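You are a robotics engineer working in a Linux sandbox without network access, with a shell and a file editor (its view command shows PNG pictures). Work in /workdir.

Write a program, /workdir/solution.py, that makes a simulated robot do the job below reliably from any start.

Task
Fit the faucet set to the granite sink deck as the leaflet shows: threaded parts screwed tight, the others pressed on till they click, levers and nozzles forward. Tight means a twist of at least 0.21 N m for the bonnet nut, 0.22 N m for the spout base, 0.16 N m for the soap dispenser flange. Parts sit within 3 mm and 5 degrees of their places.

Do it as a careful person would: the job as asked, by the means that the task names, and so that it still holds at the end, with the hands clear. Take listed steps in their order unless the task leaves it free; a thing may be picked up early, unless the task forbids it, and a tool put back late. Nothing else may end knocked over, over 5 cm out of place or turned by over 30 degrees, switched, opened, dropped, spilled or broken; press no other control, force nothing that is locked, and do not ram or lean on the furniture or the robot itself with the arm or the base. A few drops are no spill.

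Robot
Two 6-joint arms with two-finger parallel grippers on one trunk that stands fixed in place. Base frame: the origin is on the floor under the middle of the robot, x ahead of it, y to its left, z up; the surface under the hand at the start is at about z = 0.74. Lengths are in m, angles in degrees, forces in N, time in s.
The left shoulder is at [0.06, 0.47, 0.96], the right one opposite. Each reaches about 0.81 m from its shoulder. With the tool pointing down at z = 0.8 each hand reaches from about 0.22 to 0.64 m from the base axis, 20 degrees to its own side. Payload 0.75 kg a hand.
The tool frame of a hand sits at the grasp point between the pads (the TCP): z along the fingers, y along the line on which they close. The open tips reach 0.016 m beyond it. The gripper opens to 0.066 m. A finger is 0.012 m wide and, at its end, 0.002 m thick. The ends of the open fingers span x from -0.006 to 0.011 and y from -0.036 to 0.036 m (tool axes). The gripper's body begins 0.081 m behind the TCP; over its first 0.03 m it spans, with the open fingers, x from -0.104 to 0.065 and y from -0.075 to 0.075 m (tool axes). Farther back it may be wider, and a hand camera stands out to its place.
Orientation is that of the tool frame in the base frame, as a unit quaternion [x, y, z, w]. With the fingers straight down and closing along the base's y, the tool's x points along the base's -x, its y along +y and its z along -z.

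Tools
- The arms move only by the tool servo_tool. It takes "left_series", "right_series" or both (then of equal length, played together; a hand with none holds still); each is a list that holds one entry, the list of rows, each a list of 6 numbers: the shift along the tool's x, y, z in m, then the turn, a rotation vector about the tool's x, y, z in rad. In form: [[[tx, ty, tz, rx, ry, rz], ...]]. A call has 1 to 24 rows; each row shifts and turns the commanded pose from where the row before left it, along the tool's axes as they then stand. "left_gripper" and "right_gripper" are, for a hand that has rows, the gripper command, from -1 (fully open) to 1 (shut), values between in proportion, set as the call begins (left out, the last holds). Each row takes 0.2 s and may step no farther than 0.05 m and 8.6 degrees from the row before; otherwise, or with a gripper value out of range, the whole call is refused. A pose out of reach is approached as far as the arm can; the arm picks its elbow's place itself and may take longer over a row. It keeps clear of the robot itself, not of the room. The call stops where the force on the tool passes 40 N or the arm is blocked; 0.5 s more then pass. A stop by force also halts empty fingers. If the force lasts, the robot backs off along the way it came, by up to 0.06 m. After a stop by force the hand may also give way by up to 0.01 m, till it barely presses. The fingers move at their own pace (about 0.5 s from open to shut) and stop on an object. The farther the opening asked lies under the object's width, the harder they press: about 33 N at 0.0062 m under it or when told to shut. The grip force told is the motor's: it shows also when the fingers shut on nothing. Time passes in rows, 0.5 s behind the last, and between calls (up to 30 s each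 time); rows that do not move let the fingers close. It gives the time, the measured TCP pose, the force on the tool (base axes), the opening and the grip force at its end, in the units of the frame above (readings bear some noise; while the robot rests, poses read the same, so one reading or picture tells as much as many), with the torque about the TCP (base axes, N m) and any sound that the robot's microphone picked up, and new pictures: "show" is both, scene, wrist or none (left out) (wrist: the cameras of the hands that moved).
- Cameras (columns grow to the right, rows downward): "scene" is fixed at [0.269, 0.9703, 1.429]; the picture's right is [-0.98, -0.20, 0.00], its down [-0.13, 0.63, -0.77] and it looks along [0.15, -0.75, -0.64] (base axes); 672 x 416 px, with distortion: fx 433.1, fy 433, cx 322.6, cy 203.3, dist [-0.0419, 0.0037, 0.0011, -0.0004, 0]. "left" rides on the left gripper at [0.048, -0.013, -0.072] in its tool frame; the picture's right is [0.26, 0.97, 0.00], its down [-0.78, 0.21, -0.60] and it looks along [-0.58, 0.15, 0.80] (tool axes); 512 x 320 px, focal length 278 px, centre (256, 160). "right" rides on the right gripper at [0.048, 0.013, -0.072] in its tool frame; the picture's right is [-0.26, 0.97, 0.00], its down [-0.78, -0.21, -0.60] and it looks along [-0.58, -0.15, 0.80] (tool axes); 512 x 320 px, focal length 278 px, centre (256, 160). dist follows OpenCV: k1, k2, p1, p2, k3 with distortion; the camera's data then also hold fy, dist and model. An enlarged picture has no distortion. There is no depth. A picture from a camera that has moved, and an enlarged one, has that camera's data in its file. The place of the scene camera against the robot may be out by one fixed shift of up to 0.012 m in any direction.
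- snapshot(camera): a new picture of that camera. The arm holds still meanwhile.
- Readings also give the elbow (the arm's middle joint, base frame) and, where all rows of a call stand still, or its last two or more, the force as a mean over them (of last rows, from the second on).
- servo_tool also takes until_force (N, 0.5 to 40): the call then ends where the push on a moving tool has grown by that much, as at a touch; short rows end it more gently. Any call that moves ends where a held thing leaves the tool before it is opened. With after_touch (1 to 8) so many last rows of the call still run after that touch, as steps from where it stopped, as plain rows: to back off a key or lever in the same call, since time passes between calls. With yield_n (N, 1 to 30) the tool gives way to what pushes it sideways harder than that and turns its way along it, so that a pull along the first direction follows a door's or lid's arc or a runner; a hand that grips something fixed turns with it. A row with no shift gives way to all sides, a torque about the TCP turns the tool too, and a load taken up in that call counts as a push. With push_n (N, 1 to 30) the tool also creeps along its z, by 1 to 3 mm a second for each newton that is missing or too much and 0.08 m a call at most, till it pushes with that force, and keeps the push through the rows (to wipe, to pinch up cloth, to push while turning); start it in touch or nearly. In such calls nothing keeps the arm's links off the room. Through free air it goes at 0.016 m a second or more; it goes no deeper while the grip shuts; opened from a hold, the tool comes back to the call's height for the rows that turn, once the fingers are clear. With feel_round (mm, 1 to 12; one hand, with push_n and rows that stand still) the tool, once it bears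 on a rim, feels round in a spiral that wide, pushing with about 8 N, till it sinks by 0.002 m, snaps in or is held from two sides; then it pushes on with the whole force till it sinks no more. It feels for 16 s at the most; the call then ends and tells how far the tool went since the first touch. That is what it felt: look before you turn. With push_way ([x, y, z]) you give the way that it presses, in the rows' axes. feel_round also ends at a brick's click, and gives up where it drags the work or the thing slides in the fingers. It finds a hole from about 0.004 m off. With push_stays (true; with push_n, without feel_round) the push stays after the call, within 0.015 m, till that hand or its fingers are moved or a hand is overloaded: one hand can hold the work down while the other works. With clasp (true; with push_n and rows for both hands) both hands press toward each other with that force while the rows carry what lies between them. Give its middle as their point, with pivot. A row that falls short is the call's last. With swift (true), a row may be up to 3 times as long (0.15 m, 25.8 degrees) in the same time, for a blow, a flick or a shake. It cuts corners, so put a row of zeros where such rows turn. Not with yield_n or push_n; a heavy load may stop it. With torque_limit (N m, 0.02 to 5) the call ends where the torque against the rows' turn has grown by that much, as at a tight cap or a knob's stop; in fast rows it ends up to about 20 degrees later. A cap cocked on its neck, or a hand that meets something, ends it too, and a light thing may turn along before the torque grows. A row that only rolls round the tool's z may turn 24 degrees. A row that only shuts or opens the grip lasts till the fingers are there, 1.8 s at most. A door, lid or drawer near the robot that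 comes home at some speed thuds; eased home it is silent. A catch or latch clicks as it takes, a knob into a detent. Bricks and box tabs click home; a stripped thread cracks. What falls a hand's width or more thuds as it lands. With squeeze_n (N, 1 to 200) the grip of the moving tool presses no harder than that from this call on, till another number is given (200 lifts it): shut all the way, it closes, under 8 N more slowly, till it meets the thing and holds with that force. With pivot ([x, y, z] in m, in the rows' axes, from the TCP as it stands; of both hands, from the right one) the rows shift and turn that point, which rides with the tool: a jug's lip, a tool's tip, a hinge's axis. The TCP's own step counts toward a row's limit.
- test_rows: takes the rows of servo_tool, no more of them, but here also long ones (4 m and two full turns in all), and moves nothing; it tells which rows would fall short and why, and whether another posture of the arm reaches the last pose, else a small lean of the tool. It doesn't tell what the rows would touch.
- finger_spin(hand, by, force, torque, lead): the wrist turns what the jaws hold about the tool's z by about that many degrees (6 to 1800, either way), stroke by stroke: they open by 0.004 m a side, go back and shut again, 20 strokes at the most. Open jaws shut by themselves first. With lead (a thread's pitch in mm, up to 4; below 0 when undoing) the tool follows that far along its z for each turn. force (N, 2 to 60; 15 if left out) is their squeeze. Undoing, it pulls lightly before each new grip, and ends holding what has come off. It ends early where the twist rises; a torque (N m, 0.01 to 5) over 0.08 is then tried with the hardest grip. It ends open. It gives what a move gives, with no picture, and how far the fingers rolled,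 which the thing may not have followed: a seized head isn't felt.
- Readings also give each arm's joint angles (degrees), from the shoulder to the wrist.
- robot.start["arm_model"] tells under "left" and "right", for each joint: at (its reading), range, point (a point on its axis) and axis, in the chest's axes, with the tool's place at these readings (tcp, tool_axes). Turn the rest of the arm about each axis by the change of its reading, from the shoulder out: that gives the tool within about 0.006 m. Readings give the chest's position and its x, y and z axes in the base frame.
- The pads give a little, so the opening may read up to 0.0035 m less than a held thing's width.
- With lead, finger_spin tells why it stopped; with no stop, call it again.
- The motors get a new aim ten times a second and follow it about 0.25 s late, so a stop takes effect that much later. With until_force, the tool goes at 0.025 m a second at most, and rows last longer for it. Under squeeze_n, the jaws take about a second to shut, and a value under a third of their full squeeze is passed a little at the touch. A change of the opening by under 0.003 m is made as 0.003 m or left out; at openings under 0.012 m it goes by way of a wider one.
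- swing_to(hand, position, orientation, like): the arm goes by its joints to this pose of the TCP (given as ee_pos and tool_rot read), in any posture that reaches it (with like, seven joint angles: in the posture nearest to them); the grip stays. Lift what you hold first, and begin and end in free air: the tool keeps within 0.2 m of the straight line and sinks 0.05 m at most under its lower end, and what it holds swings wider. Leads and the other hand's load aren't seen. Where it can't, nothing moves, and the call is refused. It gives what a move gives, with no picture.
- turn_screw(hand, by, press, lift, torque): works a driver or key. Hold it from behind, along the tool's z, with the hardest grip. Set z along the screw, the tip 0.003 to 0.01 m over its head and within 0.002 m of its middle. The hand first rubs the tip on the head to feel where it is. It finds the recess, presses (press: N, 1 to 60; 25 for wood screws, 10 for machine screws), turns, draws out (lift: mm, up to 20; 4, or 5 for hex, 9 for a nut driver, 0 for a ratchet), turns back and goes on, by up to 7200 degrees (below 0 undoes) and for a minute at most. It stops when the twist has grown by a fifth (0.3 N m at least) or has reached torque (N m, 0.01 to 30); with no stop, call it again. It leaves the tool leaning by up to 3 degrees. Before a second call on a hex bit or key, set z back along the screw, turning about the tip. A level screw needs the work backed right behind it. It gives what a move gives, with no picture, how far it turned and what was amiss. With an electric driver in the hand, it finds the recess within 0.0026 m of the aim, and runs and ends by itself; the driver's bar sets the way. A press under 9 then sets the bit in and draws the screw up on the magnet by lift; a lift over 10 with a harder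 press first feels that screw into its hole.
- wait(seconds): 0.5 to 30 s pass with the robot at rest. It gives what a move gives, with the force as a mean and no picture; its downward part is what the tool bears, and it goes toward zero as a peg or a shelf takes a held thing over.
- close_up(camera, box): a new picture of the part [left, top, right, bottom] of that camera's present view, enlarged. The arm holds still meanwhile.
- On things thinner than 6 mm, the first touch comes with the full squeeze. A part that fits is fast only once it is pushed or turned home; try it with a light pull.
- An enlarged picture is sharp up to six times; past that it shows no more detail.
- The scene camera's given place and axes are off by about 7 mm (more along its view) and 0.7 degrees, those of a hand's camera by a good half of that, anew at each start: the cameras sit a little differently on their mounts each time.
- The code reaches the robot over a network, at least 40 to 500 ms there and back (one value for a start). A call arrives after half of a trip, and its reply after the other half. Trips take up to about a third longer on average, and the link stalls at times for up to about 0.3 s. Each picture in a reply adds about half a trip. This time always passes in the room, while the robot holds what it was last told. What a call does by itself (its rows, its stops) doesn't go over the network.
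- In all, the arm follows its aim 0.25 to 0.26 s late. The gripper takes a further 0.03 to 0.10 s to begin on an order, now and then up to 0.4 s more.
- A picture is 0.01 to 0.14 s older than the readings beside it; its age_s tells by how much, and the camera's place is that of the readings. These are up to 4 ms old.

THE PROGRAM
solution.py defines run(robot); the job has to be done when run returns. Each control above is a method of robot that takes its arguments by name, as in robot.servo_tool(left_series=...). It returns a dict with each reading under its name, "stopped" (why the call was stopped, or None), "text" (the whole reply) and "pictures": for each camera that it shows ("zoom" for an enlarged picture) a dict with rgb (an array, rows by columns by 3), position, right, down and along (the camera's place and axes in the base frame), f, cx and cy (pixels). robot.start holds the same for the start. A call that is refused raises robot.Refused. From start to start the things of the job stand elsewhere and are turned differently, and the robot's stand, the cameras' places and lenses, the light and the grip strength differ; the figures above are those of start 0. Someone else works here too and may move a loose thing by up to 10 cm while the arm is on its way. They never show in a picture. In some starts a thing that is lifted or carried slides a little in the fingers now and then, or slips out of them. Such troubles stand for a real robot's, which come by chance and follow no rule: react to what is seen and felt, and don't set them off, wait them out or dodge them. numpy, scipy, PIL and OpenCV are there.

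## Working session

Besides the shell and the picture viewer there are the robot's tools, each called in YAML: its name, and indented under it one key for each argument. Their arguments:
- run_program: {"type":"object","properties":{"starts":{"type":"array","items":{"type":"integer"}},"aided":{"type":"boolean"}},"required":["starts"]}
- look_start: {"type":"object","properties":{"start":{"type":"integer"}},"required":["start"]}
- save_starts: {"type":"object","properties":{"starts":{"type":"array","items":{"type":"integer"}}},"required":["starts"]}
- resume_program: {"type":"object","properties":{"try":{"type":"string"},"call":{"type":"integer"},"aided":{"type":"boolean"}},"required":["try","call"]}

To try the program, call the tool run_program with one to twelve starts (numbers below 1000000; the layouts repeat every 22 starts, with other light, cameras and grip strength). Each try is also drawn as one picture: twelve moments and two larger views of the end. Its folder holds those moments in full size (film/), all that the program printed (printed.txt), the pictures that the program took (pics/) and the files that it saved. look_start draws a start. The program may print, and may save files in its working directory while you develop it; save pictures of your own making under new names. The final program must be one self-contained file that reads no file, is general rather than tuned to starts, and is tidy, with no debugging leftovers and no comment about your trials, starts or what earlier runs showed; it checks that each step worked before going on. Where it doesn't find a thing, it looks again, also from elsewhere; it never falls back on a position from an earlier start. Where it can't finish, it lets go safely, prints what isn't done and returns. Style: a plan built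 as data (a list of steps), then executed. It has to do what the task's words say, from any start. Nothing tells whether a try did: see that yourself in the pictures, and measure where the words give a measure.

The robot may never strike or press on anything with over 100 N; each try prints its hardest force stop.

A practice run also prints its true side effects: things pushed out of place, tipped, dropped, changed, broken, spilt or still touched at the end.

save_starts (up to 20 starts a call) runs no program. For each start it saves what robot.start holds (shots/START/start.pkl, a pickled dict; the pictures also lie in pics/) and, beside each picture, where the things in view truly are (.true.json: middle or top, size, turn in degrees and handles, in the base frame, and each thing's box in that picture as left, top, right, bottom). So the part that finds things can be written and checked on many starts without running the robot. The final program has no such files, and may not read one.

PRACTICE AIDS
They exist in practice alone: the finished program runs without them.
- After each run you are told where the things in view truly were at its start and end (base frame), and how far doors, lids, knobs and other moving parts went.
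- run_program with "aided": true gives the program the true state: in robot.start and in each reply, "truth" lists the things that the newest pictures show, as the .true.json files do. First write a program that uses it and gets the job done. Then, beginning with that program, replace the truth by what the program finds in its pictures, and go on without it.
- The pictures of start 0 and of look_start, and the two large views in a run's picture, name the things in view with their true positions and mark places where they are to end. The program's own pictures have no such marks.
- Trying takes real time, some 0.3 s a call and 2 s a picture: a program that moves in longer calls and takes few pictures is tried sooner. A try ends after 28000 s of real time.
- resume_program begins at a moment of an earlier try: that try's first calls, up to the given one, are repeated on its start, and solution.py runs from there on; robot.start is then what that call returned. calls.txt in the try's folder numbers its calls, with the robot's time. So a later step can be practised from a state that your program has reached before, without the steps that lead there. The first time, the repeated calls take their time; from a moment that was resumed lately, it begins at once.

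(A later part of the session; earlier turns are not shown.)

run_program:
  starts: [20,21,25,30,32,33,37,39,40,53,56,63]

```text
start 20: the program ran to its end; ended at 4392 s after 1759 calls; force stops 2, the hardest at 42 N; side effects: none; picture: runs/042_start20/film.png
truly, at the start (base frame, m): granite sink deck middle [0.555, 0.065, 0.791], turned -90.0 degrees; red faucet cartridge middle [0.539, -0.243, 0.796], turned -87.0 degrees; handle escutcheon middle [0.395, 0.293, 0.758], turned -104.0 degrees; blue faucet cartridge middle [0.542, -0.299, 0.796], turned -87.0 degrees; handle escutcheon middle [0.432, 0.07, 0.758], turned 121.0 degrees; spout gasket middle [0.424, -0.277, 0.787], turned -87.0 degrees; soap pump middle [0.683, -0.401, 0.748], turned 131.0 degrees; side sprayer middle [0.587, 0.346, 0.787], turned 106.0 degrees; bonnet nut middle [0.321, 0.104, 0.748], turned -10.0 degrees; hot lever handle middle [0.369, 0.378, 0.756], turned -98.0 degrees; red index button middle [0.483, -0.246, 0.779], turned -87.0 degrees; bonnet nut middle [0.466, 0.268, 0.748], turned -174.0 degrees; cold lever handle middle [0.425, 0.191, 0.756], turned 113.0 degrees; blue index button middle [0.486, -0.302, 0.779], turned -87.0 degrees; spout base middle [0.406, -0.013, 0.76], turned 76.0 degrees; gooseneck spout middle [0.635, 0.426, 0.848], turned -98.0 degrees
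truly, at the end (base frame, m): granite sink deck middle [0.489, 0.057, 0.791], turned -76.0 degrees; handle escutcheon middle [0.459, 0.173, 0.826], turned 20.0 degrees; soap pump middle [0.539, -0.136, 0.819], turned -80.0 degrees; side sprayer middle [0.532, 0.38, 0.754], turned 134.0 degrees; hot lever handle middle [0.436, 0.168, 0.861], turned -76.0 degrees; red index button middle [0.459, 0.174, 0.879], turned -122.0 degrees; spout base middle [0.479, 0.096, 0.831], turned 96.0 degrees; gooseneck spout middle [0.635, 0.422, 0.848], turned -94.0 degrees; soap dispenser flange middle [0.539, -0.136, 0.82], turned 18.0 degrees; soap pump head middle [0.348, 0.044, 0.752], turned -89.0 degrees; sprayer holder middle [0.519, -0.059, 0.814], turned -12.0 degrees; air gap cover middle [0.439, 0.251, 0.837], turned 26.0 degrees
gasket: the gasket is not in the fingers
gasket fitted at the spout stud
blue cartridge fitted at the cold valve
red cartridge fitted at the hot valve
spout base fitted at the spout stud
nut fitted at the cold valve
nut fitted at the hot valve
escutcheon: the escutcheon is not where it was
escutcheon fitted at the cold valve
escutcheon fitted at the hot valve
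cold lever fitted at the cold valve
hot lever fitted at the hot valve
blue button fitted at the cold valve
red button fitted at the hot valve
cap fitted at the air gap body
cover fitted at the air gap body
flange fitted at the soap stud
holder fitted at the sprayer hole
pump fitted at the soap stud
pump head: the pump head is not on its station
pump head: the pump head can't be brought to its station
pump head: the pump head can't be brought to its station
pump head: the pump head can't be brought to its station
pump head: the pump head can't be brought to its station

start 21: the program ran to its end; ended at 2744 s after 1081 calls; force stops 2, the hardest at 43 N; side effects: none; picture: runs/042_start21/film.png
truly, at the start (base frame, m): granite sink deck middle [0.555, -0.035, 0.791], turned -90.0 degrees; red faucet cartridge middle [0.535, -0.347, 0.796], turned -93.0 degrees; handle escutcheon middle [0.603, 0.447, 0.758], turned -123.0 degrees; blue faucet cartridge middle [0.532, -0.403, 0.796], turned -93.0 degrees; handle escutcheon middle [0.445, 0.034, 0.758], turned 23.0 degrees; spout gasket middle [0.417, -0.369, 0.787], turned -93.0 degrees; soap pump middle [0.518, -0.486, 0.748], turned 113.0 degrees; side sprayer middle [0.385, 0.387, 0.754], turned 132.0 degrees; bonnet nut middle [0.44, -0.148, 0.748], turned -140.0 degrees; hot lever handle middle [0.294, 0.312, 0.756], turned -148.0 degrees; red index button middle [0.479, -0.344, 0.779], turned -93.0 degrees; bonnet nut middle [0.383, -0.039, 0.748], turned -80.0 degrees; cold lever handle middle [0.358, -0.191, 0.756], turned -28.0 degrees; blue index button middle [0.476, -0.4, 0.779], turned -93.0 degrees; spout base middle [0.414, 0.138, 0.76], turned 152.0 degrees; gooseneck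 spout middle [0.544, 0.31, 0.848], turned -90.0 degrees
truly, at the end (base frame, m): granite sink deck middle [0.511, -0.032, 0.791], turned -75.0 degrees; handle escutcheon middle [0.48, 0.083, 0.826], turned -76.0 degrees; handle escutcheon middle [0.521, -0.071, 0.826], turned 61.0 degrees; spout gasket middle [0.501, 0.006, 0.809], turned -138.0 degrees; soap pump middle [0.565, -0.225, 0.819], turned -153.0 degrees; side sprayer middle [0.537, -0.148, 0.86], turned -77.0 degrees; hot lever handle middle [0.455, 0.078, 0.861], turned -76.0 degrees; red index button middle [0.479, 0.084, 0.879], turned -4.0 degrees; cold lever handle middle [0.499, -0.077, 0.861], turned -73.0 degrees; blue index button middle [0.522, -0.07, 0.879], turned -117.0 degrees; spout base middle [0.501, 0.007, 0.831], turned 105.0 degrees; gooseneck spout middle [0.448, -0.007, 0.923], turned -75.0 degrees; soap dispenser flange middle [0.565, -0.224, 0.82], turned 37.0 degrees; soap pump head middle [0.544, -0.23, 0.858], turned -74.0 degrees; sprayer holder middle [0.543, -0.147, 0.814], turned -168.0 degrees; air gap cover middle [0.458, 0.161, 0.837], turned 119.0 degrees
gasket fitted at the spout stud
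blue cartridge fitted at the cold valve
red cartridge fitted at the hot valve
spout base fitted at the spout stud
nut fitted at the cold valve
nut: the nut is not in the fingers
nut fitted at the hot valve
escutcheon fitted at the cold valve
escutcheon fitted at the hot valve
cold lever fitted at the cold valve
hot lever fitted at the hot valve
blue button fitted at the cold valve
red button fitted at the hot valve
cap fitted at the air gap body
cover fitted at the air gap body
flange fitted at the soap stud
holder fitted at the sprayer hole
pump fitted at the soap stud
pump head fitted at the soap stud
sprayer fitted at the sprayer hole
spout fitted at the spout stud

start 25: the program ran to its end; ended at 2415 s after 1048 calls; force stops 1, the hardest at 43 N; side effects: none; picture: runs/042_start25/film.png
truly, at the start (base frame, m): granite sink deck middle [0.536, 0.183, 0.791], turned -83.0 degrees; red faucet cartridge middle [0.562, -0.131, 0.796], turned -88.0 degrees; handle escutcheon middle [0.334, 0.518, 0.758], turned -167.0 degrees; blue faucet cartridge middle [0.565, -0.187, 0.796], turned -88.0 degrees; handle escutcheon middle [0.315, 0.044, 0.758], turned -87.0 degrees; spout gasket middle [0.447, -0.164, 0.787], turned -88.0 degrees; soap pump middle [0.309, -0.066, 0.748], turned -19.0 degrees; side sprayer middle [0.499, 0.662, 0.754], turned -30.0 degrees; bonnet nut middle [0.397, 0.304, 0.748], turned 96.0 degrees; hot lever handle middle [0.361, 0.678, 0.756], turned 46.0 degrees; red index button middle [0.506, -0.134, 0.779], turned -88.0 degrees; bonnet nut middle [0.415, 0.39, 0.748], turned -52.0 degrees; cold lever handle middle [0.383, 0.14, 0.756], turned 31.0 degrees; blue index button middle [0.509, -0.19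, 0.779], turned -88.0 degrees; spout base middle [0.303, 0.206, 0.76], turned -89.0 degrees; gooseneck spout middle [0.547, 0.519, 0.848], turned -88.0 degrees
truly, at the end (base frame, m): granite sink deck middle [0.536, 0.183, 0.791], turned -83.0 degrees; handle escutcheon middle [0.522, 0.302, 0.826], turned -54.0 degrees; handle escutcheon middle [0.54, 0.143, 0.826], turned 8.0 degrees; soap pump middle [0.559, -0.016, 0.819], turned -141.0 degrees; side sprayer middle [0.543, 0.063, 0.86], turned -84.0 degrees; hot lever handle middle [0.497, 0.299, 0.861], turned -83.0 degrees; cold lever handle middle [0.516, 0.14, 0.861], turned -84.0 degrees; blue index button middle [0.54, 0.143, 0.879], turned -10.0 degrees; spout base middle [0.531, 0.223, 0.831], turned -11.0 degrees; gooseneck spout middle [0.477, 0.216, 0.923], turned -83.0 degrees; soap dispenser flange middle [0.559, -0.016, 0.82], turned 124.0 degrees; soap pump head middle [0.537, -0.018, 0.858], turned -83.0 degrees; sprayer holder middle [0.549, 0.064, 0.814], turned 67.0 degrees; air gap cover middle [0.513, 0.382, 0.837], turned 151.0 degrees
gasket fitted at the spout stud
blue cartridge fitted at the cold valve
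red cartridge: the red cartridge is not where it was
red cartridge fitted at the hot valve
spout base fitted at the spout stud
nut fitted at the cold valve
nut fitted at the hot valve
escutcheon fitted at the cold valve
escutcheon fitted at the hot valve
cold lever fitted at the cold valve
hot lever fitted at the hot valve
blue button fitted at the cold valve
red button fitted at the hot valve
cap fitted at the air gap body
cover fitted at the air gap body
flange fitted at the soap stud
holder fitted at the sprayer hole
pump fitted at the soap stud
pump head fitted at the soap stud
sprayer fitted at the sprayer hole
spout fitted at the spout stud

start 30: the program ran to its end; ended at 2866 s after 1161 calls; force stops 0; side effects: none; picture: runs/042_start30/film.png
truly, at the start (base frame, m): granite sink deck middle [0.558, 0.05, 0.791], turned -90.0 degrees; red faucet cartridge middle [0.537, -0.252, 0.796], turned -90.0 degrees; handle escutcheon middle [0.324, 0.356, 0.758], turned -160.0 degrees; blue faucet cartridge middle [0.537, -0.308, 0.796], turned -90.0 degrees; handle escutcheon middle [0.362, -0.081, 0.758], turned -85.0 degrees; spout gasket middle [0.42, -0.28, 0.787], turned -90.0 degrees; soap pump middle [0.722, -0.374, 0.748], turned 76.0 degrees; side sprayer middle [0.671, 0.38, 0.754], turned -120.0 degrees; bonnet nut middle [0.346, 0.176, 0.748], turned 79.0 degrees; hot lever handle middle [0.486, 0.515, 0.756], turned 166.0 degrees; red index button middle [0.481, -0.252, 0.779], turned -90.0 degrees; bonnet nut middle [0.456, -0.041, 0.748], turned -62.0 degrees; cold lever handle middle [0.38, 0.056, 0.756], turned 0.0 degrees; blue index button middle [0.481, -0.308, 0.779], turned -90.0 degrees; spout base middle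 [0.444, 0.081, 0.76], turned -6.0 degrees; gooseneck spout middle [0.546, 0.378, 0.848], turned -81.0 degrees
truly, at the end (base frame, m): granite sink deck middle [0.514, 0.051, 0.791], turned -74.0 degrees; handle escutcheon middle [0.481, 0.167, 0.826], turned 108.0 degrees; handle escutcheon middle [0.524, 0.013, 0.826], turned -83.0 degrees; side sprayer middle [0.54, -0.066, 0.86], turned -75.0 degrees; hot lever handle middle [0.457, 0.16, 0.861], turned -74.0 degrees; red index button middle [0.481, 0.167, 0.879], turned -83.0 degrees; cold lever handle middle [0.501, 0.006, 0.861], turned -75.0 degrees; blue index button middle [0.524, 0.013, 0.879], turned 35.0 degrees; spout base middle [0.503, 0.09, 0.831], turned -8.0 degrees; gooseneck spout middle [0.45, 0.076, 0.923], turned -75.0 degrees; soap dispenser flange middle [0.568, -0.141, 0.82], turned 75.0 degrees; soap pump head middle [0.547, -0.147, 0.858], turned -74.0 degrees; sprayer holder middle [0.546, -0.064, 0.814], turned 107.0 degrees; air gap cover middle [0.459, 0.244, 0.837], turned -176.0 degrees
gasket fitted at the spout stud
blue cartridge fitted at the cold valve
red cartridge fitted at the hot valve
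spout base fitted at the spout stud
nut fitted at the cold valve
nut fitted at the hot valve
escutcheon fitted at the cold valve
escutcheon fitted at the hot valve
cold lever fitted at the cold valve
hot lever fitted at the hot valve
blue button fitted at the cold valve
red button fitted at the hot valve
cap fitted at the air gap body
cover fitted at the air gap body
flange fitted at the soap stud
holder fitted at the sprayer hole
pump fitted at the soap stud
pump head fitted at the soap stud
sprayer: the fingers met something on their way to the sprayer
sprayer: the fingers met something on their way to the sprayer
sprayer fitted at the sprayer hole
spout fitted at the spout stud

start 32: the program ran to its end; ended at 2452 s after 1152 calls; force stops 2, the hardest at 44 N; side effects: none; picture: runs/042_start32/film.png
truly, at the start (base frame, m): granite sink deck middle [0.585, 0.101, 0.791], turned -89.0 degrees; red faucet cartridge middle [0.522, -0.2, 0.796], turned -85.0 degrees; handle escutcheon middle [0.34, 0.389, 0.758], turned 26.0 degrees; blue faucet cartridge middle [0.526, -0.256, 0.796], turned -85.0 degrees; handle escutcheon middle [0.315, -0.157, 0.758], turned -154.0 degrees; spout gasket middle [0.407, -0.237, 0.787], turned -85.0 degrees; soap pump middle [0.7, -0.181, 0.748], turned 118.0 degrees; side sprayer middle [0.425, 0.561, 0.754], turned -31.0 degrees; bonnet nut middle [0.365, 0.304, 0.748], turned 144.0 degrees; hot lever handle middle [0.439, 0.284, 0.756], turned -19.0 degrees; red index button middle [0.466, -0.205, 0.779], turned -85.0 degrees; bonnet nut middle [0.344, -0.04, 0.748], turned -113.0 degrees; cold lever handle middle [0.459, -0.058, 0.756], turned -5.0 degrees; blue index button middle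 [0.47, -0.26, 0.779], turned -85.0 degrees; spout base middle [0.353, 0.193, 0.76], turned -42.0 degrees; gooseneck spout middle [0.568, 0.441, 0.848], turned -91.0 degrees
truly, at the end (base frame, m): granite sink deck middle [0.584, 0.101, 0.791], turned -89.0 degrees; handle escutcheon middle [0.583, 0.222, 0.826], turned 121.0 degrees; handle escutcheon middle [0.585, 0.062, 0.826], turned -90.0 degrees; soap pump middle [0.588, -0.098, 0.819], turned 122.0 degrees; side sprayer middle [0.58, -0.019, 0.86], turned -90.0 degrees; hot lever handle middle [0.558, 0.221, 0.861], turned -89.0 degrees; red index button middle [0.583, 0.221, 0.879], turned -46.0 degrees; cold lever handle middle [0.561, 0.061, 0.861], turned -90.0 degrees; blue index button middle [0.585, 0.061, 0.879], turned -72.0 degrees; spout base middle [0.584, 0.141, 0.831], turned -98.0 degrees; gooseneck spout middle [0.53, 0.141, 0.923], turned -89.0 degrees; soap dispenser flange middle [0.587, -0.098, 0.82], turned 67.0 degrees; soap pump head middle [0.566, -0.1, 0.858], turned -86.0 degrees; sprayer holder middle [0.586, -0.018, 0.814], turned -156.0 degrees; air gap cover middle [0.582, 0.301, 0.837], turned -94.0 degrees
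gasket: out of reach
gasket fitted at the spout stud
blue cartridge fitted at the cold valve
red cartridge fitted at the hot valve
spout base fitted at the spout stud
nut fitted at the cold valve
nut fitted at the hot valve
escutcheon fitted at the cold valve
escutcheon fitted at the hot valve
cold lever fitted at the cold valve
hot lever fitted at the hot valve
blue button fitted at the cold valve
red button fitted at the hot valve
cap fitted at the air gap body
cover fitted at the air gap body
flange fitted at the soap stud
holder fitted at the sprayer hole
pump fitted at the soap stud
pump head fitted at the soap stud
sprayer fitted at the sprayer hole
spout fitted at the spout stud

start 33: the program ran to its end; ended at 3077 s after 1226 calls; force stops 0; side effects: none; picture: runs/042_start33/film.png
truly, at the start (base frame, m): granite sink deck middle [0.497, 0.211, 0.791], turned -92.0 degrees; red faucet cartridge middle [0.511, -0.129, 0.796], turned -71.0 degrees; handle escutcheon middle [0.312, 0.5, 0.758], turned -121.0 degrees; blue faucet cartridge middle [0.529, -0.182, 0.796], turned -71.0 degrees; handle escutcheon middle [0.283, 0.04, 0.758], turned -101.0 degrees; spout gasket middle [0.41, -0.194, 0.787], turned -71.0 degrees; soap pump middle [0.289, -0.177, 0.748], turned -18.0 degrees; side sprayer middle [0.355, 0.686, 0.754], turned -144.0 degrees; bonnet nut middle [0.599, 0.373, 0.748], turned -170.0 degrees; hot lever handle middle [0.386, 0.47, 0.756], turned -13.0 degrees; red index button middle [0.458, -0.147, 0.779], turned -71.0 degrees; bonnet nut middle [0.277, 0.121, 0.748], turned 174.0 degrees; cold lever handle middle [0.382, 0.098, 0.756], turned 171.0 degrees; blue index button middle [0.477, -0.2,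 0.779], turned -71.0 degrees; spout base middle [0.309, 0.294, 0.76], turned 179.0 degrees; gooseneck spout middle [0.623, 0.569, 0.848], turned -125.0 degrees
truly, at the end (base frame, m): granite sink deck middle [0.496, 0.212, 0.791], turned -92.0 degrees; handle escutcheon middle [0.5, 0.331, 0.826], turned -6.0 degrees; handle escutcheon middle [0.493, 0.172, 0.826], turned 24.0 degrees; spout gasket middle [0.497, 0.252, 0.809], turned -105.0 degrees; soap pump middle [0.487, 0.012, 0.819], turned -131.0 degrees; side sprayer middle [0.484, 0.093, 0.86], turned -94.0 degrees; hot lever handle middle [0.476, 0.333, 0.861], turned -93.0 degrees; red index button middle [0.501, 0.332, 0.879], turned 32.0 degrees; cold lever handle middle [0.469, 0.173, 0.861], turned -92.0 degrees; blue index button middle [0.494, 0.172, 0.879], turned -120.0 degrees; spout base middle [0.497, 0.252, 0.831], turned 68.0 degrees; gooseneck spout middle [0.443, 0.252, 0.922], turned -91.0 degrees; soap dispenser flange middle [0.487, 0.012, 0.82], turned -106.0 degrees; soap pump head middle [0.466, 0.014, 0.858], turned -96.0 degrees; sprayer holder middle [0.491, 0.092, 0.814], turned -90.0 degrees; air gap cover middle [0.504, 0.412, 0.837], turned 84.0 degrees
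gasket: the gasket is not in the fingers
gasket: the gasket is not in the fingers
gasket fitted at the spout stud
blue cartridge fitted at the cold valve
red cartridge fitted at the hot valve
spout base fitted at the spout stud
nut fitted at the cold valve
nut fitted at the hot valve
escutcheon fitted at the cold valve
escutcheon fitted at the hot valve
cold lever fitted at the cold valve
hot lever fitted at the hot valve
blue button fitted at the cold valve
red button fitted at the hot valve
cap fitted at the air gap body
cover fitted at the air gap body
flange fitted at the soap stud
holder fitted at the sprayer hole
pump fitted at the soap stud
pump head fitted at the soap stud
sprayer: the sprayer is not where it was
sprayer fitted at the sprayer hole
spout fitted at the spout stud

start 37: the program ran to its end; ended at 2583 s after 1122 calls; force stops 0; side effects: none; picture: runs/042_start37/film.png
truly, at the start (base frame, m): granite sink deck middle [0.555, 0.06, 0.791], turned -90.0 degrees; red faucet cartridge middle [0.531, -0.264, 0.796], turned -101.0 degrees; handle escutcheon middle [0.339, 0.318, 0.758], turned 45.0 degrees; blue faucet cartridge middle [0.52, -0.319, 0.796], turned -101.0 degrees; handle escutcheon middle [0.363, -0.16, 0.758], turned -4.0 degrees; spout gasket middle [0.411, -0.269, 0.787], turned -101.0 degrees; soap pump middle [0.733, -0.299, 0.748], turned 156.0 degrees; side sprayer middle [0.518, 0.53, 0.754], turned -61.0 degrees; bonnet nut middle [0.349, 0.248, 0.748], turned -97.0 degrees; hot lever handle middle [0.429, 0.281, 0.756], turned -19.0 degrees; red index button middle [0.476, -0.253, 0.779], turned -101.0 degrees; bonnet nut middle [0.31, 0.178, 0.748], turned -29.0 degrees; cold lever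 handle middle [0.44, -0.006, 0.756], turned -41.0 degrees; blue index button middle [0.465, -0.308, 0.779], turned -101.0 degrees; spout base middle [0.381, 0.166, 0.76], turned 17.0 degrees; gooseneck spout middle [0.544, 0.41, 0.848], turned -90.0 degrees
truly, at the end (base frame, m): granite sink deck middle [0.555, 0.061, 0.791], turned -90.0 degrees; handle escutcheon middle [0.555, 0.181, 0.826], turned -60.0 degrees; handle escutcheon middle [0.556, 0.021, 0.826], turned 71.0 degrees; soap pump middle [0.556, -0.139, 0.819], turned -158.0 degrees; side sprayer middle [0.549, -0.058, 0.86], turned -91.0 degrees; hot lever handle middle [0.531, 0.181, 0.861], turned -90.0 degrees; red index button middle [0.555, 0.181, 0.879], turned -141.0 degrees; cold lever handle middle [0.531, 0.021, 0.861], turned -90.0 degrees; blue index button middle [0.555, 0.021, 0.878], turned -151.0 degrees; spout base middle [0.555, 0.101, 0.831], turned -30.0 degrees; gooseneck spout middle [0.501, 0.1, 0.923], turned -88.0 degrees; soap dispenser flange middle [0.555, -0.139, 0.82], turned 171.0 degrees; soap pump head middle [0.534, -0.139, 0.858], turned -89.0 degrees; sprayer holder middle [0.555, -0.059, 0.814], turned -7.0 degrees; air gap cover middle [0.555, 0.261, 0.837], turned 175.0 degrees
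gasket: the gasket is not in the fingers
gasket fitted at the spout stud
blue cartridge fitted at the cold valve
red cartridge fitted at the hot valve
spout base fitted at the spout stud
nut fitted at the cold valve
nut fitted at the hot valve
escutcheon fitted at the cold valve
escutcheon fitted at the hot valve
cold lever fitted at the cold valve
hot lever fitted at the hot valve
blue button fitted at the cold valve
red button fitted at the hot valve
cap fitted at the air gap body
cover fitted at the air gap body
flange fitted at the soap stud
holder fitted at the sprayer hole
pump fitted at the soap stud
pump head fitted at the soap stud
sprayer: the sprayer is not where it was
sprayer fitted at the sprayer hole
spout fitted at the spout stud

start 39: the program ran to its end; ended at 1175 s after 470 calls; force stops 0; side effects: none; picture: runs/042_start39/film.png
truly, at the start (base frame, m): granite sink deck middle [0.505, 0.065, 0.791], turned -90.0 degrees; red faucet cartridge middle [0.547, -0.229, 0.796], turned -84.0 degrees; handle escutcheon middle [0.603, 0.513, 0.758], turned 162.0 degrees; blue faucet cartridge middle [0.552, -0.285, 0.796], turned -84.0 degrees; handle escutcheon middle [0.332, -0.314, 0.758], turned 72.0 degrees; spout gasket middle [0.433, -0.269, 0.787], turned -84.0 degrees; soap pump middle [0.405, -0.405, 0.748], turned 97.0 degrees; side sprayer middle [0.253, 0.41, 0.747], turned -71.0 degrees; bonnet nut middle [0.275, 0.256, 0.748], turned -74.0 degrees; hot lever handle middle [0.355, 0.272, 0.756], turned 32.0 degrees; red index button middle [0.491, -0.235, 0.779], turned -84.0 degrees; bonnet nut middle [0.407, 0.156, 0.748], turned 169.0 degrees; cold lever handle middle [0.34, -0.011, 0.756], turned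 -34.0 degrees; blue index button middle [0.497, -0.29, 0.779], turned -84.0 degrees; spout base middle [0.277, 0.172, 0.76], turned -68.0 degrees; gooseneck spout middle [0.495, 0.405, 0.848], turned -91.0 degrees
truly, at the end (base frame, m): granite sink deck middle [0.505, 0.065, 0.791], turned -90.0 degrees; red faucet cartridge middle [0.547, -0.229, 0.796], turned -84.0 degrees; handle escutcheon middle [0.603, 0.513, 0.758], turned 162.0 degrees; blue faucet cartridge middle [0.553, -0.285, 0.796], turned -84.0 degrees; handle escutcheon middle [0.332, -0.314, 0.758], turned 72.0 degrees; spout gasket middle [0.426, -0.254, 0.787], turned -99.0 degrees; soap pump middle [0.405, -0.405, 0.748], turned 97.0 degrees; side sprayer middle [0.253, 0.41, 0.747], turned -71.0 degrees; bonnet nut middle [0.275, 0.256, 0.748], turned -74.0 degrees; hot lever handle middle [0.355, 0.272, 0.756], turned 32.0 degrees; red index button middle [0.491, -0.236, 0.779], turned -84.0 degrees; cold lever handle middle [0.34, -0.011, 0.756], turned -34.0 degrees; blue index button middle [0.497, -0.29, 0.779], turned -84.0 degrees; spout base middle [0.277, 0.172, 0.76], turned -68.0 degrees; gooseneck spout middle [0.495, 0.405, 0.848], turned -91.0 degrees; soap dispenser flange middle [0.325, -0.199, 0.752], turned 152.0 degrees
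gasket: the gasket does not go on
gasket: out of reach
gasket: out of reach
gasket: out of reach
gasket: the gasket is not in the fingers
gasket: out of reach

start 40: the program ran to its end; ended at 2825 s after 1276 calls; force stops 0; side effects: none; picture: runs/042_start40/film.png
truly, at the start (base frame, m): granite sink deck middle [0.555, 0.015, 0.791], turned -90.0 degrees; red faucet cartridge middle [0.548, -0.315, 0.796], turned -75.0 degrees; handle escutcheon middle [0.335, 0.152, 0.758], turned 171.0 degrees; blue faucet cartridge middle [0.562, -0.369, 0.796], turned -75.0 degrees; handle escutcheon middle [0.357, -0.106, 0.758], turned -130.0 degrees; spout gasket middle [0.442, -0.371, 0.787], turned -75.0 degrees; soap pump middle [0.313, -0.317, 0.748], turned -81.0 degrees; side sprayer middle [0.44, 0.406, 0.754], turned 130.0 degrees; bonnet nut middle [0.34, 0.361, 0.748], turned 84.0 degrees; hot lever handle middle [0.418, 0.211, 0.756], turned -4.0 degrees; red index button middle [0.494, -0.329, 0.779], turned -75.0 degrees; bonnet nut middle [0.668, -0.118, 0.748], turned 89.0 degrees; cold lever handle middle [0.408, 0.042, 0.756], turned -18.0 degrees; blue index button middle [0.508, -0.383, 0.779], turned -75.0 degrees; spout base middle [0.441, -0.043, 0.76], turned 88.0 degrees; gooseneck spout middle [0.549, 0.343, 0.848], turned -80.0 degrees
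truly, at the end (base frame, m): granite sink deck middle [0.526, 0.02, 0.791], turned -83.0 degrees; handle escutcheon middle [0.511, 0.138, 0.826], turned -86.0 degrees; handle escutcheon middle [0.531, -0.02, 0.826], turned -49.0 degrees; soap pump middle [0.549, -0.179, 0.819], turned 89.0 degrees; side sprayer middle [0.534, -0.099, 0.86], turned -85.0 degrees; hot lever handle middle [0.487, 0.136, 0.861], turned -84.0 degrees; red index button middle [0.511, 0.139, 0.879], turned -25.0 degrees; cold lever handle middle [0.506, -0.024, 0.861], turned -83.0 degrees; blue index button middle [0.53, -0.021, 0.878], turned 43.0 degrees; spout base middle [0.521, 0.059, 0.831], turned 81.0 degrees; gooseneck spout middle [0.467, 0.052, 0.923], turned -82.0 degrees; soap dispenser flange middle [0.55, -0.179, 0.82], turned -91.0 degrees; soap pump head middle [0.529, -0.181, 0.858], turned -83.0 degrees; sprayer holder middle [0.54, -0.099, 0.814], turned 179.0 degrees; air gap cover middle [0.502, 0.218, 0.837], turned 162.0 degrees
gasket: the gasket is not in the fingers
gasket: no free way
gasket: no free way
gasket fitted at the spout stud
blue cartridge fitted at the cold valve
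red cartridge fitted at the hot valve
spout base fitted at the spout stud
nut fitted at the cold valve
nut fitted at the hot valve
escutcheon fitted at the cold valve
escutcheon fitted at the hot valve
cold lever fitted at the cold valve
hot lever fitted at the hot valve
blue button fitted at the cold valve
red button fitted at the hot valve
cap fitted at the air gap body
cover fitted at the air gap body
flange fitted at the soap stud
holder fitted at the sprayer hole
pump fitted at the soap stud
pump head fitted at the soap stud
sprayer fitted at the sprayer hole
spout fitted at the spout stud

start 53: the program ran to its end; ended at 3697 s after 1513 calls; force stops 0; side effects: none; picture: runs/042_start53/film.png
truly, at the start (base frame, m): granite sink deck middle [0.605, 0.065, 0.791], turned -90.0 degrees; red faucet cartridge middle [0.567, -0.302, 0.796], turned -88.0 degrees; handle escutcheon middle [0.336, 0.316, 0.758], turned 128.0 degrees; blue faucet cartridge middle [0.569, -0.358, 0.796], turned -88.0 degrees; handle escutcheon middle [0.338, -0.155, 0.758], turned -29.0 degrees; spout gasket middle [0.451, -0.335, 0.787], turned -88.0 degrees; soap pump middle [0.688, -0.33, 0.748], turned 139.0 degrees; side sprayer middle [0.438, 0.283, 0.755], turned 22.0 degrees; bonnet nut middle [0.426, 0.247, 0.748], turned 169.0 degrees; hot lever handle middle [0.536, 0.334, 0.756], turned -90.0 degrees; red index button middle [0.511, -0.304, 0.779], turned -88.0 degrees; bonnet nut middle [0.475, -0.065, 0.748], turned -138.0 degrees; cold lever handle middle [0.297, -0.022, 0.756], turned -179.0 degrees; blue index button middle [0.513, -0.36, 0.779], turned -88.0 degrees; spout base middle [0.49, 0.141, 0.76], turned 45.0 degrees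; gooseneck spout middle [0.63, 0.436, 0.848], turned -95.0 degrees
truly, at the end (base frame, m): granite sink deck middle [0.604, 0.065, 0.791], turned -90.0 degrees; handle escutcheon middle [0.603, 0.186, 0.826], turned 58.0 degrees; handle escutcheon middle [0.604, 0.026, 0.826], turned -8.0 degrees; spout gasket middle [0.605, 0.104, 0.809], turned 68.0 degrees; soap pump middle [0.605, -0.135, 0.819], turned -171.0 degrees; side sprayer middle [0.598, -0.055, 0.86], turned -91.0 degrees; hot lever handle middle [0.579, 0.185, 0.861], turned -89.0 degrees; red index button middle [0.604, 0.185, 0.879], turned -63.0 degrees; cold lever handle middle [0.58, 0.026, 0.861], turned -91.0 degrees; blue index button middle [0.604, 0.025, 0.879], turned -66.0 degrees; spout base middle [0.604, 0.105, 0.831], turned 78.0 degrees; gooseneck spout middle [0.532, 0.224, 0.787], turned 148.0 degrees; soap dispenser flange middle [0.605, -0.135, 0.82], turned -41.0 degrees; soap pump head middle [0.583, -0.135, 0.858], turned -89.0 degrees; sprayer holder middle [0.604, -0.055, 0.814], turned -87.0 degrees; air gap cover middle [0.604, 0.265, 0.837], turned -108.0 degrees
gasket fitted at the spout stud
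blue cartridge fitted at the cold valve
red cartridge fitted at the hot valve
spout base: the spout base is not where it was
spout base fitted at the spout stud
nut fitted at the cold valve
nut fitted at the hot valve
escutcheon fitted at the cold valve
escutcheon fitted at the hot valve
cold lever fitted at the cold valve
hot lever fitted at the hot valve
blue button fitted at the cold valve
red button fitted at the hot valve
cap fitted at the air gap body
cover fitted at the air gap body
flange fitted at the soap stud
holder fitted at the sprayer hole
pump fitted at the soap stud
pump head fitted at the soap stud
sprayer: the sprayer is not where it was
sprayer: the sprayer lies badly in the fingers
sprayer fitted at the sprayer hole
spout: the spout is not on its station
spout: the spout is not where it was
spout: the spout is not where it was
spout: the spout is not where it was
spout: the spout is not where it was
spout: the spout is not where it was

start 56: the program ran to its end; ended at 3292 s after 1333 calls; force stops 1, the hardest at 40 N; side effects: none; picture: runs/042_start56/film.png
truly, at the start (base frame, m): granite sink deck middle [0.555, -0.085, 0.791], turned -90.0 degrees; red faucet cartridge middle [0.558, -0.44, 0.796], turned -91.0 degrees; handle escutcheon middle [0.439, -0.115, 0.758], turned 168.0 degrees; blue faucet cartridge middle [0.557, -0.496, 0.796], turned -91.0 degrees; handle escutcheon middle [0.337, -0.23, 0.758], turned 118.0 degrees; spout gasket middle [0.441, -0.466, 0.787], turned -91.0 degrees; soap pump middle [0.659, -0.287, 0.748], turned -161.0 degrees; side sprayer middle [0.58, 0.227, 0.754], turned 135.0 degrees; bonnet nut middle [0.338, 0.065, 0.748], turned 96.0 degrees; hot lever handle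 middle [0.447, 0.137, 0.756], turned 3.0 degrees; red index button middle [0.502, -0.439, 0.779], turned -91.0 degrees; bonnet nut middle [0.656, -0.067, 0.748], turned 127.0 degrees; cold lever handle middle [0.411, -0.215, 0.756], turned -11.0 degrees; blue index button middle [0.501, -0.495, 0.779], turned -91.0 degrees; spout base middle [0.311, 0.27, 0.76], turned -93.0 degrees; gooseneck spout middle [0.524, 0.296, 0.848], turned -89.0 degrees
truly, at the end (base frame, m): granite sink deck middle [0.528, -0.079, 0.791], turned -83.0 degrees; handle escutcheon middle [0.512, 0.039, 0.826], turned 160.0 degrees; handle escutcheon middle [0.532, -0.12, 0.826], turned -100.0 degrees; soap pump middle [0.552, -0.278, 0.819], turned 149.0 degrees; side sprayer middle [0.536, -0.199, 0.86], turned -83.0 degrees; hot lever handle middle [0.488, 0.035, 0.861], turned -82.0 degrees; red index button middle [0.512, 0.038, 0.878], turned 59.0 degrees; cold lever handle middle [0.508, -0.122, 0.861], turned -83.0 degrees; blue index button middle [0.533, -0.119, 0.879], turned 7.0 degrees; spout base middle [0.523, -0.04, 0.831], turned -75.0 degrees; gooseneck spout middle [0.469, -0.045, 0.923], turned -84.0 degrees; soap dispenser flange middle [0.552, -0.278, 0.82], turned 93.0 degrees; soap pump head middle [0.531, -0.28, 0.858], turned -84.0 degrees; sprayer holder middle [0.542, -0.199, 0.814], turned 170.0 degrees; air gap cover middle [0.503, 0.119, 0.837], turned 177.0 degrees
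gasket: out of reach
gasket fitted at the spout stud
blue cartridge fitted at the cold valve
red cartridge fitted at the hot valve
spout base fitted at the spout stud
nut fitted at the cold valve
nut fitted at the hot valve
escutcheon fitted at the cold valve
escutcheon fitted at the hot valve
cold lever fitted at the cold valve
hot lever: the hot lever is not in the fingers
hot lever fitted at the hot valve
blue button fitted at the cold valve
red button fitted at the hot valve
cap fitted at the air gap body
cover fitted at the air gap body
flange fitted at the soap stud
holder fitted at the sprayer hole
pump fitted at the soap stud
pump head fitted at the soap stud
sprayer fitted at the sprayer hole
spout fitted at the spout stud

start 63: the program ran to its end; ended at 3330 s after 1280 calls; force stops 1, the hardest at 40 N; side effects: none; picture: runs/042_start63/film.png
truly, at the start (base frame, m): granite sink deck middle [0.588, -0.041, 0.791], turned -94.0 degrees; red faucet cartridge middle [0.507, -0.333, 0.796], turned -85.0 degrees; handle escutcheon middle [0.369, 0.171, 0.758], turned -179.0 degrees; blue faucet cartridge middle [0.512, -0.389, 0.796], turned -85.0 degrees; handle escutcheon middle [0.343, -0.14, 0.758], turned -164.0 degrees; spout gasket middle [0.393, -0.371, 0.787], turned -85.0 degrees; soap pump middle [0.738, -0.425, 0.748], turned -49.0 degrees; side sprayer middle [0.459, 0.147, 0.754], turned -127.0 degrees; bonnet nut middle [0.365, 0.264, 0.748], turned 151.0 degrees; hot lever handle middle [0.377, -0.04, 0.756], turned 168.0 degrees; red index button middle [0.451, -0.338, 0.779], turned -85.0 degrees; bonnet nut middle [0.425, -0.255, 0.748], turned -109.0 degrees; cold lever handle middle [0.445, -0.148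, 0.756], turned -178.0 degrees; blue index button middle [0.456, -0.394, 0.779], turned -85.0 degrees; spout base middle [0.312, -0.067, 0.76], turned -1.0 degrees; gooseneck spout middle [0.615, 0.283, 0.848], turned -86.0 degrees
truly, at the end (base frame, m): granite sink deck middle [0.549, -0.034, 0.791], turned -80.0 degrees; handle escutcheon middle [0.529, 0.084, 0.826], turned -90.0 degrees; handle escutcheon middle [0.556, -0.075, 0.826], turned 133.0 degrees; spout gasket middle [0.542, 0.005, 0.809], turned -145.0 degrees; soap pump middle [0.583, -0.232, 0.819], turned 165.0 degrees; side sprayer middle [0.563, -0.153, 0.86], turned -81.0 degrees; hot lever handle middle [0.504, 0.08, 0.861], turned -80.0 degrees; red index button middle [0.528, 0.084, 0.879], turned -171.0 degrees; cold lever handle middle [0.531, -0.078, 0.861], turned -81.0 degrees; blue index button middle [0.556, -0.074, 0.879], turned -121.0 degrees; spout base middle [0.542, 0.005, 0.831], turned 91.0 degrees; gooseneck spout middle [0.488, -0.004, 0.922], turned -81.0 degrees; soap dispenser flange middle [0.583, -0.231, 0.82], turned 132.0 degrees; soap pump head middle [0.562, -0.235, 0.858], turned -79.0 degrees; sprayer holder middle [0.569, -0.153, 0.814], turned -145.0 degrees; air gap cover middle [0.515, 0.163, 0.837], turned -158.0 degrees
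gasket fitted at the spout stud
blue cartridge fitted at the cold valve
red cartridge fitted at the hot valve
spout base fitted at the spout stud
nut fitted at the cold valve
nut fitted at the hot valve
escutcheon fitted at the cold valve
escutcheon fitted at the hot valve
cold lever fitted at the cold valve
hot lever fitted at the hot valve
blue button fitted at the cold valve
red button fitted at the hot valve
cap fitted at the air gap body
cover fitted at the air gap body
flange fitted at the soap stud
holder fitted at the sprayer hole
pump fitted at the soap stud
pump head fitted at the soap stud
sprayer: the fingers met something on their way to the sprayer
sprayer: the fingers met something on their way to the sprayer
sprayer fitted at the sprayer hole
spout fitted at the spout stud
```

```bash
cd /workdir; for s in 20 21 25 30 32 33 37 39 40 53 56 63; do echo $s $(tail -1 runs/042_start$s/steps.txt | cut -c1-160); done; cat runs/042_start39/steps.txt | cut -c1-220
```

```text
20 LEFT ['pump head', 'sprayer', 'spout'] #1759 t 4392 cpu 1258 real 5885 MB 358
21 LEFT [] #1081 t 2744 cpu 276 real 3862 MB 362
25 LEFT [] #1048 t 2415 cpu 273 real 3252 MB 375
30 LEFT [] #1161 t 2866 cpu 463 real 4159 MB 375
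32 LEFT [] #1151 t 2452 cpu 285 real 3526 MB 374
33 LEFT [] #1225 t 3076 cpu 388 real 4192 MB 374
37 LEFT [] #1122 t 2582 cpu 513 real 3851 MB 397
39 LEFT ['gasket', 'blue cartridge', 'red cartridge', 'spout base', 'nut', 'nut', 'escutcheon', 'escutcheon', 'cold lever', 'hot lever', 'blue button', 'red button
40 LEFT [] #1276 t 2825 cpu 321 real 3819 MB 367
53 LEFT ['spout'] #1513 t 3697 cpu 959 real 5175 MB 374
56 LEFT [] #1332 t 3292 cpu 411 real 4313 MB 368
63 LEFT [] #1280 t 3330 cpu 512 real 4513 MB 388
FIND #62 54 missing [] 55 s
STEP 0 gasket #62 t181
  grab #66 r cost 3 grip gasket -4.5/9.0 tilt 50 at [438 -266 789]
  sighted #89 [0.1 0.5 -1.2] hold [6.8 0.1 10.9]
  lower #100 lean [-0.8 0.9] at [-0.6 0.4 24.3] aim [0.0 -0.0] gap 0.0468
  sighted #108 [-1.6 -1.1 -4.7] hold [7.9 0.6 9.6]
  lower #122 lean [0.2 0.2] at [0.7 -0.0 24.9] aim [0.2 -0.3] gap 0.0468
  sighted #130 [-0.3 2.0 -0.4] hold [7.5 2.2 10.0]
  lower #146 lean [-0.8 0.6] at [0.7 0.7 24.6] aim [0.1 -0.2] gap 0.0468
  sighted #154 [-1.5 1.4 -3.6] hold [7.5 4.5 9.5]
  lower #168 lean [0.8 -1.2] at [0.5 -0.2 24.3] aim [0.3 -0.3] gap 0.0468
  sighted #176 [-1.0 1.0 -4.2] hold [9.3 6.5 10.6]
  lower #189 lean [-2.0 -1.4] at [-1.6 1.6 24.5] aim [-0.0 0.2] gap 0.0468
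  TROUBLE #192 Failed('the gasket does not go on') < fit mount slip_on
  drop #201 lean 1.4 at [-66.8 -372.3 -12.4] gap 0.0468
FIND #235 26 missing [] 21 s
  MOVED gasket [432 -249 783] by 18 lean 0
STEP 0 gasket #235 t479
  grab #237 r cost 6 grip gasket -2/9.0 tilt 45 at [433 -251 783]
  TROUBLE #251 Failed('out of reach') < fit mount slip_on hover reach travel
  drop #257 lean 0.2 at [-74.1 -359.1 -19.4] gap 0.0491
FIND #289 26 missing [] 17 s
STEP 0 gasket #289 t648
  grab #292 r cost 6 grip gasket -2/9.0 tilt 45 at [434 -252 783]
  TROUBLE #306 Failed('out of reach') < fit mount slip_on hover reach travel
  drop #312 lean 0.4 at [-72.8 -360.1 -19.3] gap 0.0495
FIND #343 26 missing [] 16 s
STEP 0 gasket #343 t808
  grab #346 r cost 3 grip gasket -4.5/9.0 tilt 45 at [433 -252 785]
  TROUBLE #360 Failed('out of reach') < fit mount slip_on hover reach travel
  drop #366 lean 0.0 at [-75.1 -360.1 -18.9] gap 0.049
FIND #397 26 missing [] 17 s
STEP 0 gasket #397 t968
  grab #400 r cost 3 grip gasket -4.5/9.0 tilt 45 at [431 -251 786]
  TROUBLE #411 Lost('the gasket is not in the fingers') < fit mount lift measure_hold measure_hold doubt_load feel_load
FIND #444 26 missing [] 17 s
STEP 0 gasket #444 t1103
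  grab #447 r cost 3 grip gasket -4.5/9.0 tilt 45 at [431 -252 786]
  TROUBLE #461 Failed('out of reach') < fit mount slip_on hover reach travel
  drop #467 lean 0.3 at [-75.5 -361.2 -19.1] gap 0.0491
LEFT ['gasket', 'blue cartridge', 'red cartridge', 'spout base', 'nut', 'nut', 'escutcheon', 'escutcheon', 'cold lever', 'hot lever', 'blue button', 'red button', 'cap', 'cover', 'flange', 'holder', 'pump', 'pump head', 
```

```bash
cd /workdir; for s in 20 21 25 30 32 33 37 40 53 56 63; do echo "== $s"; awk '/^STEP 1 /{exit} {print}' runs/042_start$s/steps.txt | grep -v "^FIND\|^STEP" | sed -E 's/  +/ /g; s/ gap 0.0/ g/; s/grip gasket //; s/sighted/S/; s/lower/L/' | cut -c1-130 | tr '\n' ';' | cut -c1-1500; echo; done
```

```text
== 20
 grab #66 r cost 5 -4.5/9.0 tilt 55 at [425 -280 787]; S #88 [-1.9 -1.2 3.4] hold [6.2 1.1 11.1]; L #106 lean [2.5 4.0] at [-0.0 0.7 25.7] aim [0.0 -0.0] g459; S #114 [-0.7 0.1 0.2] hold [4.8 1.9 10.1]; L #131 lean [0.2 -1.4] at [-0.3 0.1 25.0] aim [-0.6 -1.0] g461; S #139 [1.2 -0.2 -1.2] hold [5.6 0.7 11.0]; L #155 lean [-0.7 0.1] at [-0.8 0.9 24.9] aim [-0.4 -0.2] g461; S #163 [0.1 0.2 0.1] hold [4.5 0.8 10.2]; TROUBLE #180 Lost('the gasket is not in the fingers') < fit mount slip_on L lower measure_hold measure_hold doubt_load feel_load; MOVED sprayer [230 573 744] by 16 lean 100; MOVED gasket [553 103 825] by 406 lean 46; grab #217 l cost 3 -4.5/9.0 tilt 26 at [553 102 825]; S #236 [0.0 0.2 -0.9] hold [1.2 -0.0 11.8]; L #246 lean [1.1 -0.1] at [-0.6 0.6 21.5] aim [0.0 -0.0] g508; drop #248 lean 0.9 at [0.6 -0.4 14.5] g508; check #253 h -0.6 turn 0.0 lean 0;

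== 21
 grab #65 r cost 2 -4.5/9.0 tilt 35 at [422 -365 785]; S #85 [0.6 0.2 -2.8] hold [9.1 0.6 9.0]; L #97 lean [5.1 2.2] at [0.1 1.3 21.8] aim [-0.0 -0.0] g497; S #105 [-0.8 -0.9 -1.3] hold [8.5 0.5 7.9]; L #118 lean [-0.6 -0.2] at [0.1 -1.2 20.4] aim [-1.1 -0.5] g497; drop #120 lean 0.6 at [0.1 -1.0 8.9] g497; check #125 h 0.2 turn 0.0 lean 0;

== 25
 grab #64 l cost 11 0/9.0 tilt 50 at [452 -166 789]; S #84 [1.2 0.4 -0.8] hold [8.4 -0.4 18.2]; L #97 lean [-2.7 2.0] at [1.0 0.4 19.0] aim [0.0 0.0] g495; drop #99 lean 3.6 at [1.2 -0.0 13.6] g495; check #104 h 0.6 turn 0.0 lean 0;

== 30
 grab #66 r cost 4 -4.5/9.0 tilt 50 at [415 -277 787]; S #88 [-0.4 -0.8 -0.1] hold [6.2 0.2 10.5]; L #100 lean [11.5 3.2] at [0.4 2.2 15.5] aim [-0.0 0.0] g502; S #108 [-2.4 -2.4 1.6] hold [4.0 0.9 9.2]; L #123 lean [-1.1 -1.2] at [-1.1 0.1 19.8] aim [-1.2 -0.3] g499; drop #125 lean 2.0 at [-0.4 0.5 14.8] g499; check #132 h 0.4 turn 0.0 lean 0;

== 32
 grab #63 r cost 15 -2/9.0 tilt 15 at [408 -241 786] > [402 4]; drop #77 lean 0.4 at [-185.5 -131.5 -64.5] g464; grab #82 l cost 8 0/9.0 tilt 20 at [400 6 740]; S #102 [0.1 0.1 -1.5] hold [9.9 -0.1 17.8]; L #116 lean [-9.8 8.1] at [0.1 0.2 20.2] aim [0.0 0.0] g477; TROUBLE #119 Failed('out of reach') < fit mount slip_on hover reach travel; drop #125 lean 0.2 at [-90.1 -7.5 -64.1] g471; MOVED gasket [587 137 826] by 125 lean 27; grab #158 l cost 1 -4.5/9.0 tilt 20 at [588 137 826]; S #177 [0.0 0.5 -1.1] hold [6.2 0.3 12.4]; L #189 lean [1.2 0.3] at [0.2 0.2 21.3] aim [0.0 0.0] g506; drop #191 lean 1.2 at [0.7 -0.1 11.9] g506; check #196 h -0.2 turn 0.0 lean 0;

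== 33
 grab #63 l cost 10 -4.5/9.0 tilt 55 at [408 -196 788]; S #85 [-0.1 0.3 -0.6] hold [15.9 0.2 16.2]; TROUBLE #100 Lost('the gasket is not in the fingers') < fit mount slip_on L lower measure_hold measure_hold doubt_load feel_load; MOVED gasket [415 -201 787] by 8 lean 0; grab #136 r cost 15 -2/9.0 tilt 15 at [416 -202 787] > [324 -86]; drop #151 lean 0.3 at [-178.4 -336.3 -66.3] g461; grab #157 l cost 8 0/9.0 tilt 20 at [325 -86 742]; TROUBLE #168 Lost('the gasket is not in the fingers') < fit mount lift measure_hold measure_hold doubt_load feel_load; grab #206 l cost 8 0/9.0 tilt 20 at [328 -89 742]; S #227 [0.2 0.2 -1.9] hold [11.9 -1.1 16.3]; L #240 lean [4.4 3.6] at [0.3 1.2 20.8] aim [0.0 0.0] g495; S #248 [-1.5 -0.4 -0.7] hold [11.9 -0.8 15.8]; L #262 lean [-0.3 0.4] at [0.1 0.8 19.6] aim [-0.9 -0.8] g495; drop #264 lean 0.6 at [-0.1 -0.1 10.8] g495; check #269 h -0.0 turn 0.0 lean 0;

== 37
 grab #66 r cost 5 -4.5/9.0 tilt 55 at [411 -268 787]; TROUBLE #84 Lost('the gasket is not in the fingers') < fit mount slip_on line_up measure_hold measure_hold doubt_load feel_load; MOVED gasket [414 -265 785] by 4 lean 0; grab #122 r cost 5 -4.5/9.0 tilt 55 at [415 -265 787]; S #144 [2.1 -0.1 0.9] hold [6.7 -1.8 11.5]; L #161 lean [-0.7 -0.1] at [0.7 -0.6 19.9] aim [0.0 0.0] g495; drop #163 lean 1.3 at [2.4 0.5 16.6] g495; check #168 h 0.4 turn 0.0 lean 1;

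== 40
 grab #65 r cost 3 -4.5/9.0 tilt 40 at [440 -376 786]; S #85 [-0.9 -0.8 -0.4] hold [6.1 0.6 10.8]; L #100 lean [4.3 -1.0] at [0.1 -0.1 17.0] aim [0.0 0.0] g509; S #108 [-0.2 0.1 0.4] hold [4.0 0.5 9.5]; L #124 lean [12.5 1.4] at [-1.7 -0.0 29.3] aim [-1.2 0.3] g468; S #132 [0.1 0.4 -0.2] hold [2.8 0.5 6.3]; L #146 lean [21.8 11.1] at [-0.0 1.3 20.2] aim [-1.9 0.0] g47; S #154 [-0.3 0.2 -0.4] hold [2.5 0.9 9.0]; TROUBLE #177 Lost('the gasket is not in the fingers') < fit mount slip_on L lower measure_hold measure_hold doubt_load feel_load; MOVED gasket [555 53 828] by 446 lean 46; grab #217 l cost 3 -4.5/9.0 tilt 22 at [555 53 828]; S #236 [0.1 0.2 -1.1] hold [5.4 -0.2 13.4]; L #248 lean [0.1 -0.0] at [0.5 -0.5 21.2] aim [0.0 0.0] g509; drop #250 lean 0.4 at [1.9 -0.2 17.6] g509; check #255 h 0.3 turn 0.0 lean 0;

== 53
 grab #66 r cost 15 -2/9.0 tilt 10 at [452 -335 790] > [348 -86]; drop #80 lean 0.3 at [-258.0 -190.0 -63.9] g474; grab #85 l cost 8 0/9.0 tilt 25 at [347 -87 745]; S #105 [1.6 -0.6 -2.6] hold [4.8 -0.6 19.8]; L #117 lean [0.2 4.4] at [0.6 0.2 19.1] aim [-0.0 0.0] g496; S #125 [-0.7 0.2 -1.1] hold [4.2 -0.5 18.3]; L #136 lean [0.4 -0.1] at [0.7 -0.6 21.6] aim [-0.1 -1.2] g496; drop #138 lean 0.4 at [1.7 -0.6 15.0] g496; check #143 h 0.1 turn 0.0 lean 1;

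== 56
 grab #65 r cost 1 -4.5/9.0 tilt 25 at [442 -467 788]; S #85 [0.3 0.0 -2.0] hold [5.7 0.5 10.5]; L #96 lean [-8.3 -9.9] at [-0.1 0.3 19.3] aim [0.0 0.0] g505; TROUBLE #99 Failed('out of reach') < fit mount slip_on hover reach travel; drop #105 lean 0.3 at [-114.4 -420.6 -22.3] g505; MOVED tray [533 -469 761] by 7 lean 0; MOVED blue cartridge [565 -498 798] by 6 lean 0; MOVED blue button [509 -496 780] by 7 lean 0; MOVED red button [509 -441 782] by 5 lean 0; MOVED rails [533 -469 784] by 7 lean 0; grab #138 r cost 1 -4.5/9.0 tilt 25 at [443 -467 788]; S #157 [0.5 0.5 -2.3] hold [5.8 1.2 10.4]; L #169 lean [0.3 -4.2] at [-0.5 -0.5 19.5] aim [0.0 -0.0] g494; S #177 [-0.7 -0.5 -1.3] hold [5.9 1.0 8.8]; L #189 lean [0.2 0.2] at [0.2 0.9 20.5] aim [-0.1 1.2] g494; drop #191 lean 0.2 at [1.6 1.0 14.4] g494; check #196 h 0.1 turn 0.0 lean 0;

== 63
 grab #62 r cost 3 -4.5/9.0 tilt 40 at [389 -374 787]; S #82 [-0.4 0.1 -1.7] hold [6.1 -0.5 11.5]; L #96 lean [-2.3 6.1] at [0.6 -0.8 18.7] aim [-0.0 -0.0] g497; S #104 [-2.0 -0.8 -2.0] hold [5.0 -0.7 8.2]; L #118 lean [-2.0 -1.3] at [0.1 -0.6 20.2] aim [0.4 -1.1] g497; drop #120 lean 2.3 at [0.5 -0.5 12.5] g497; check #126 h -0.1 turn 0.0 lean 0;
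```

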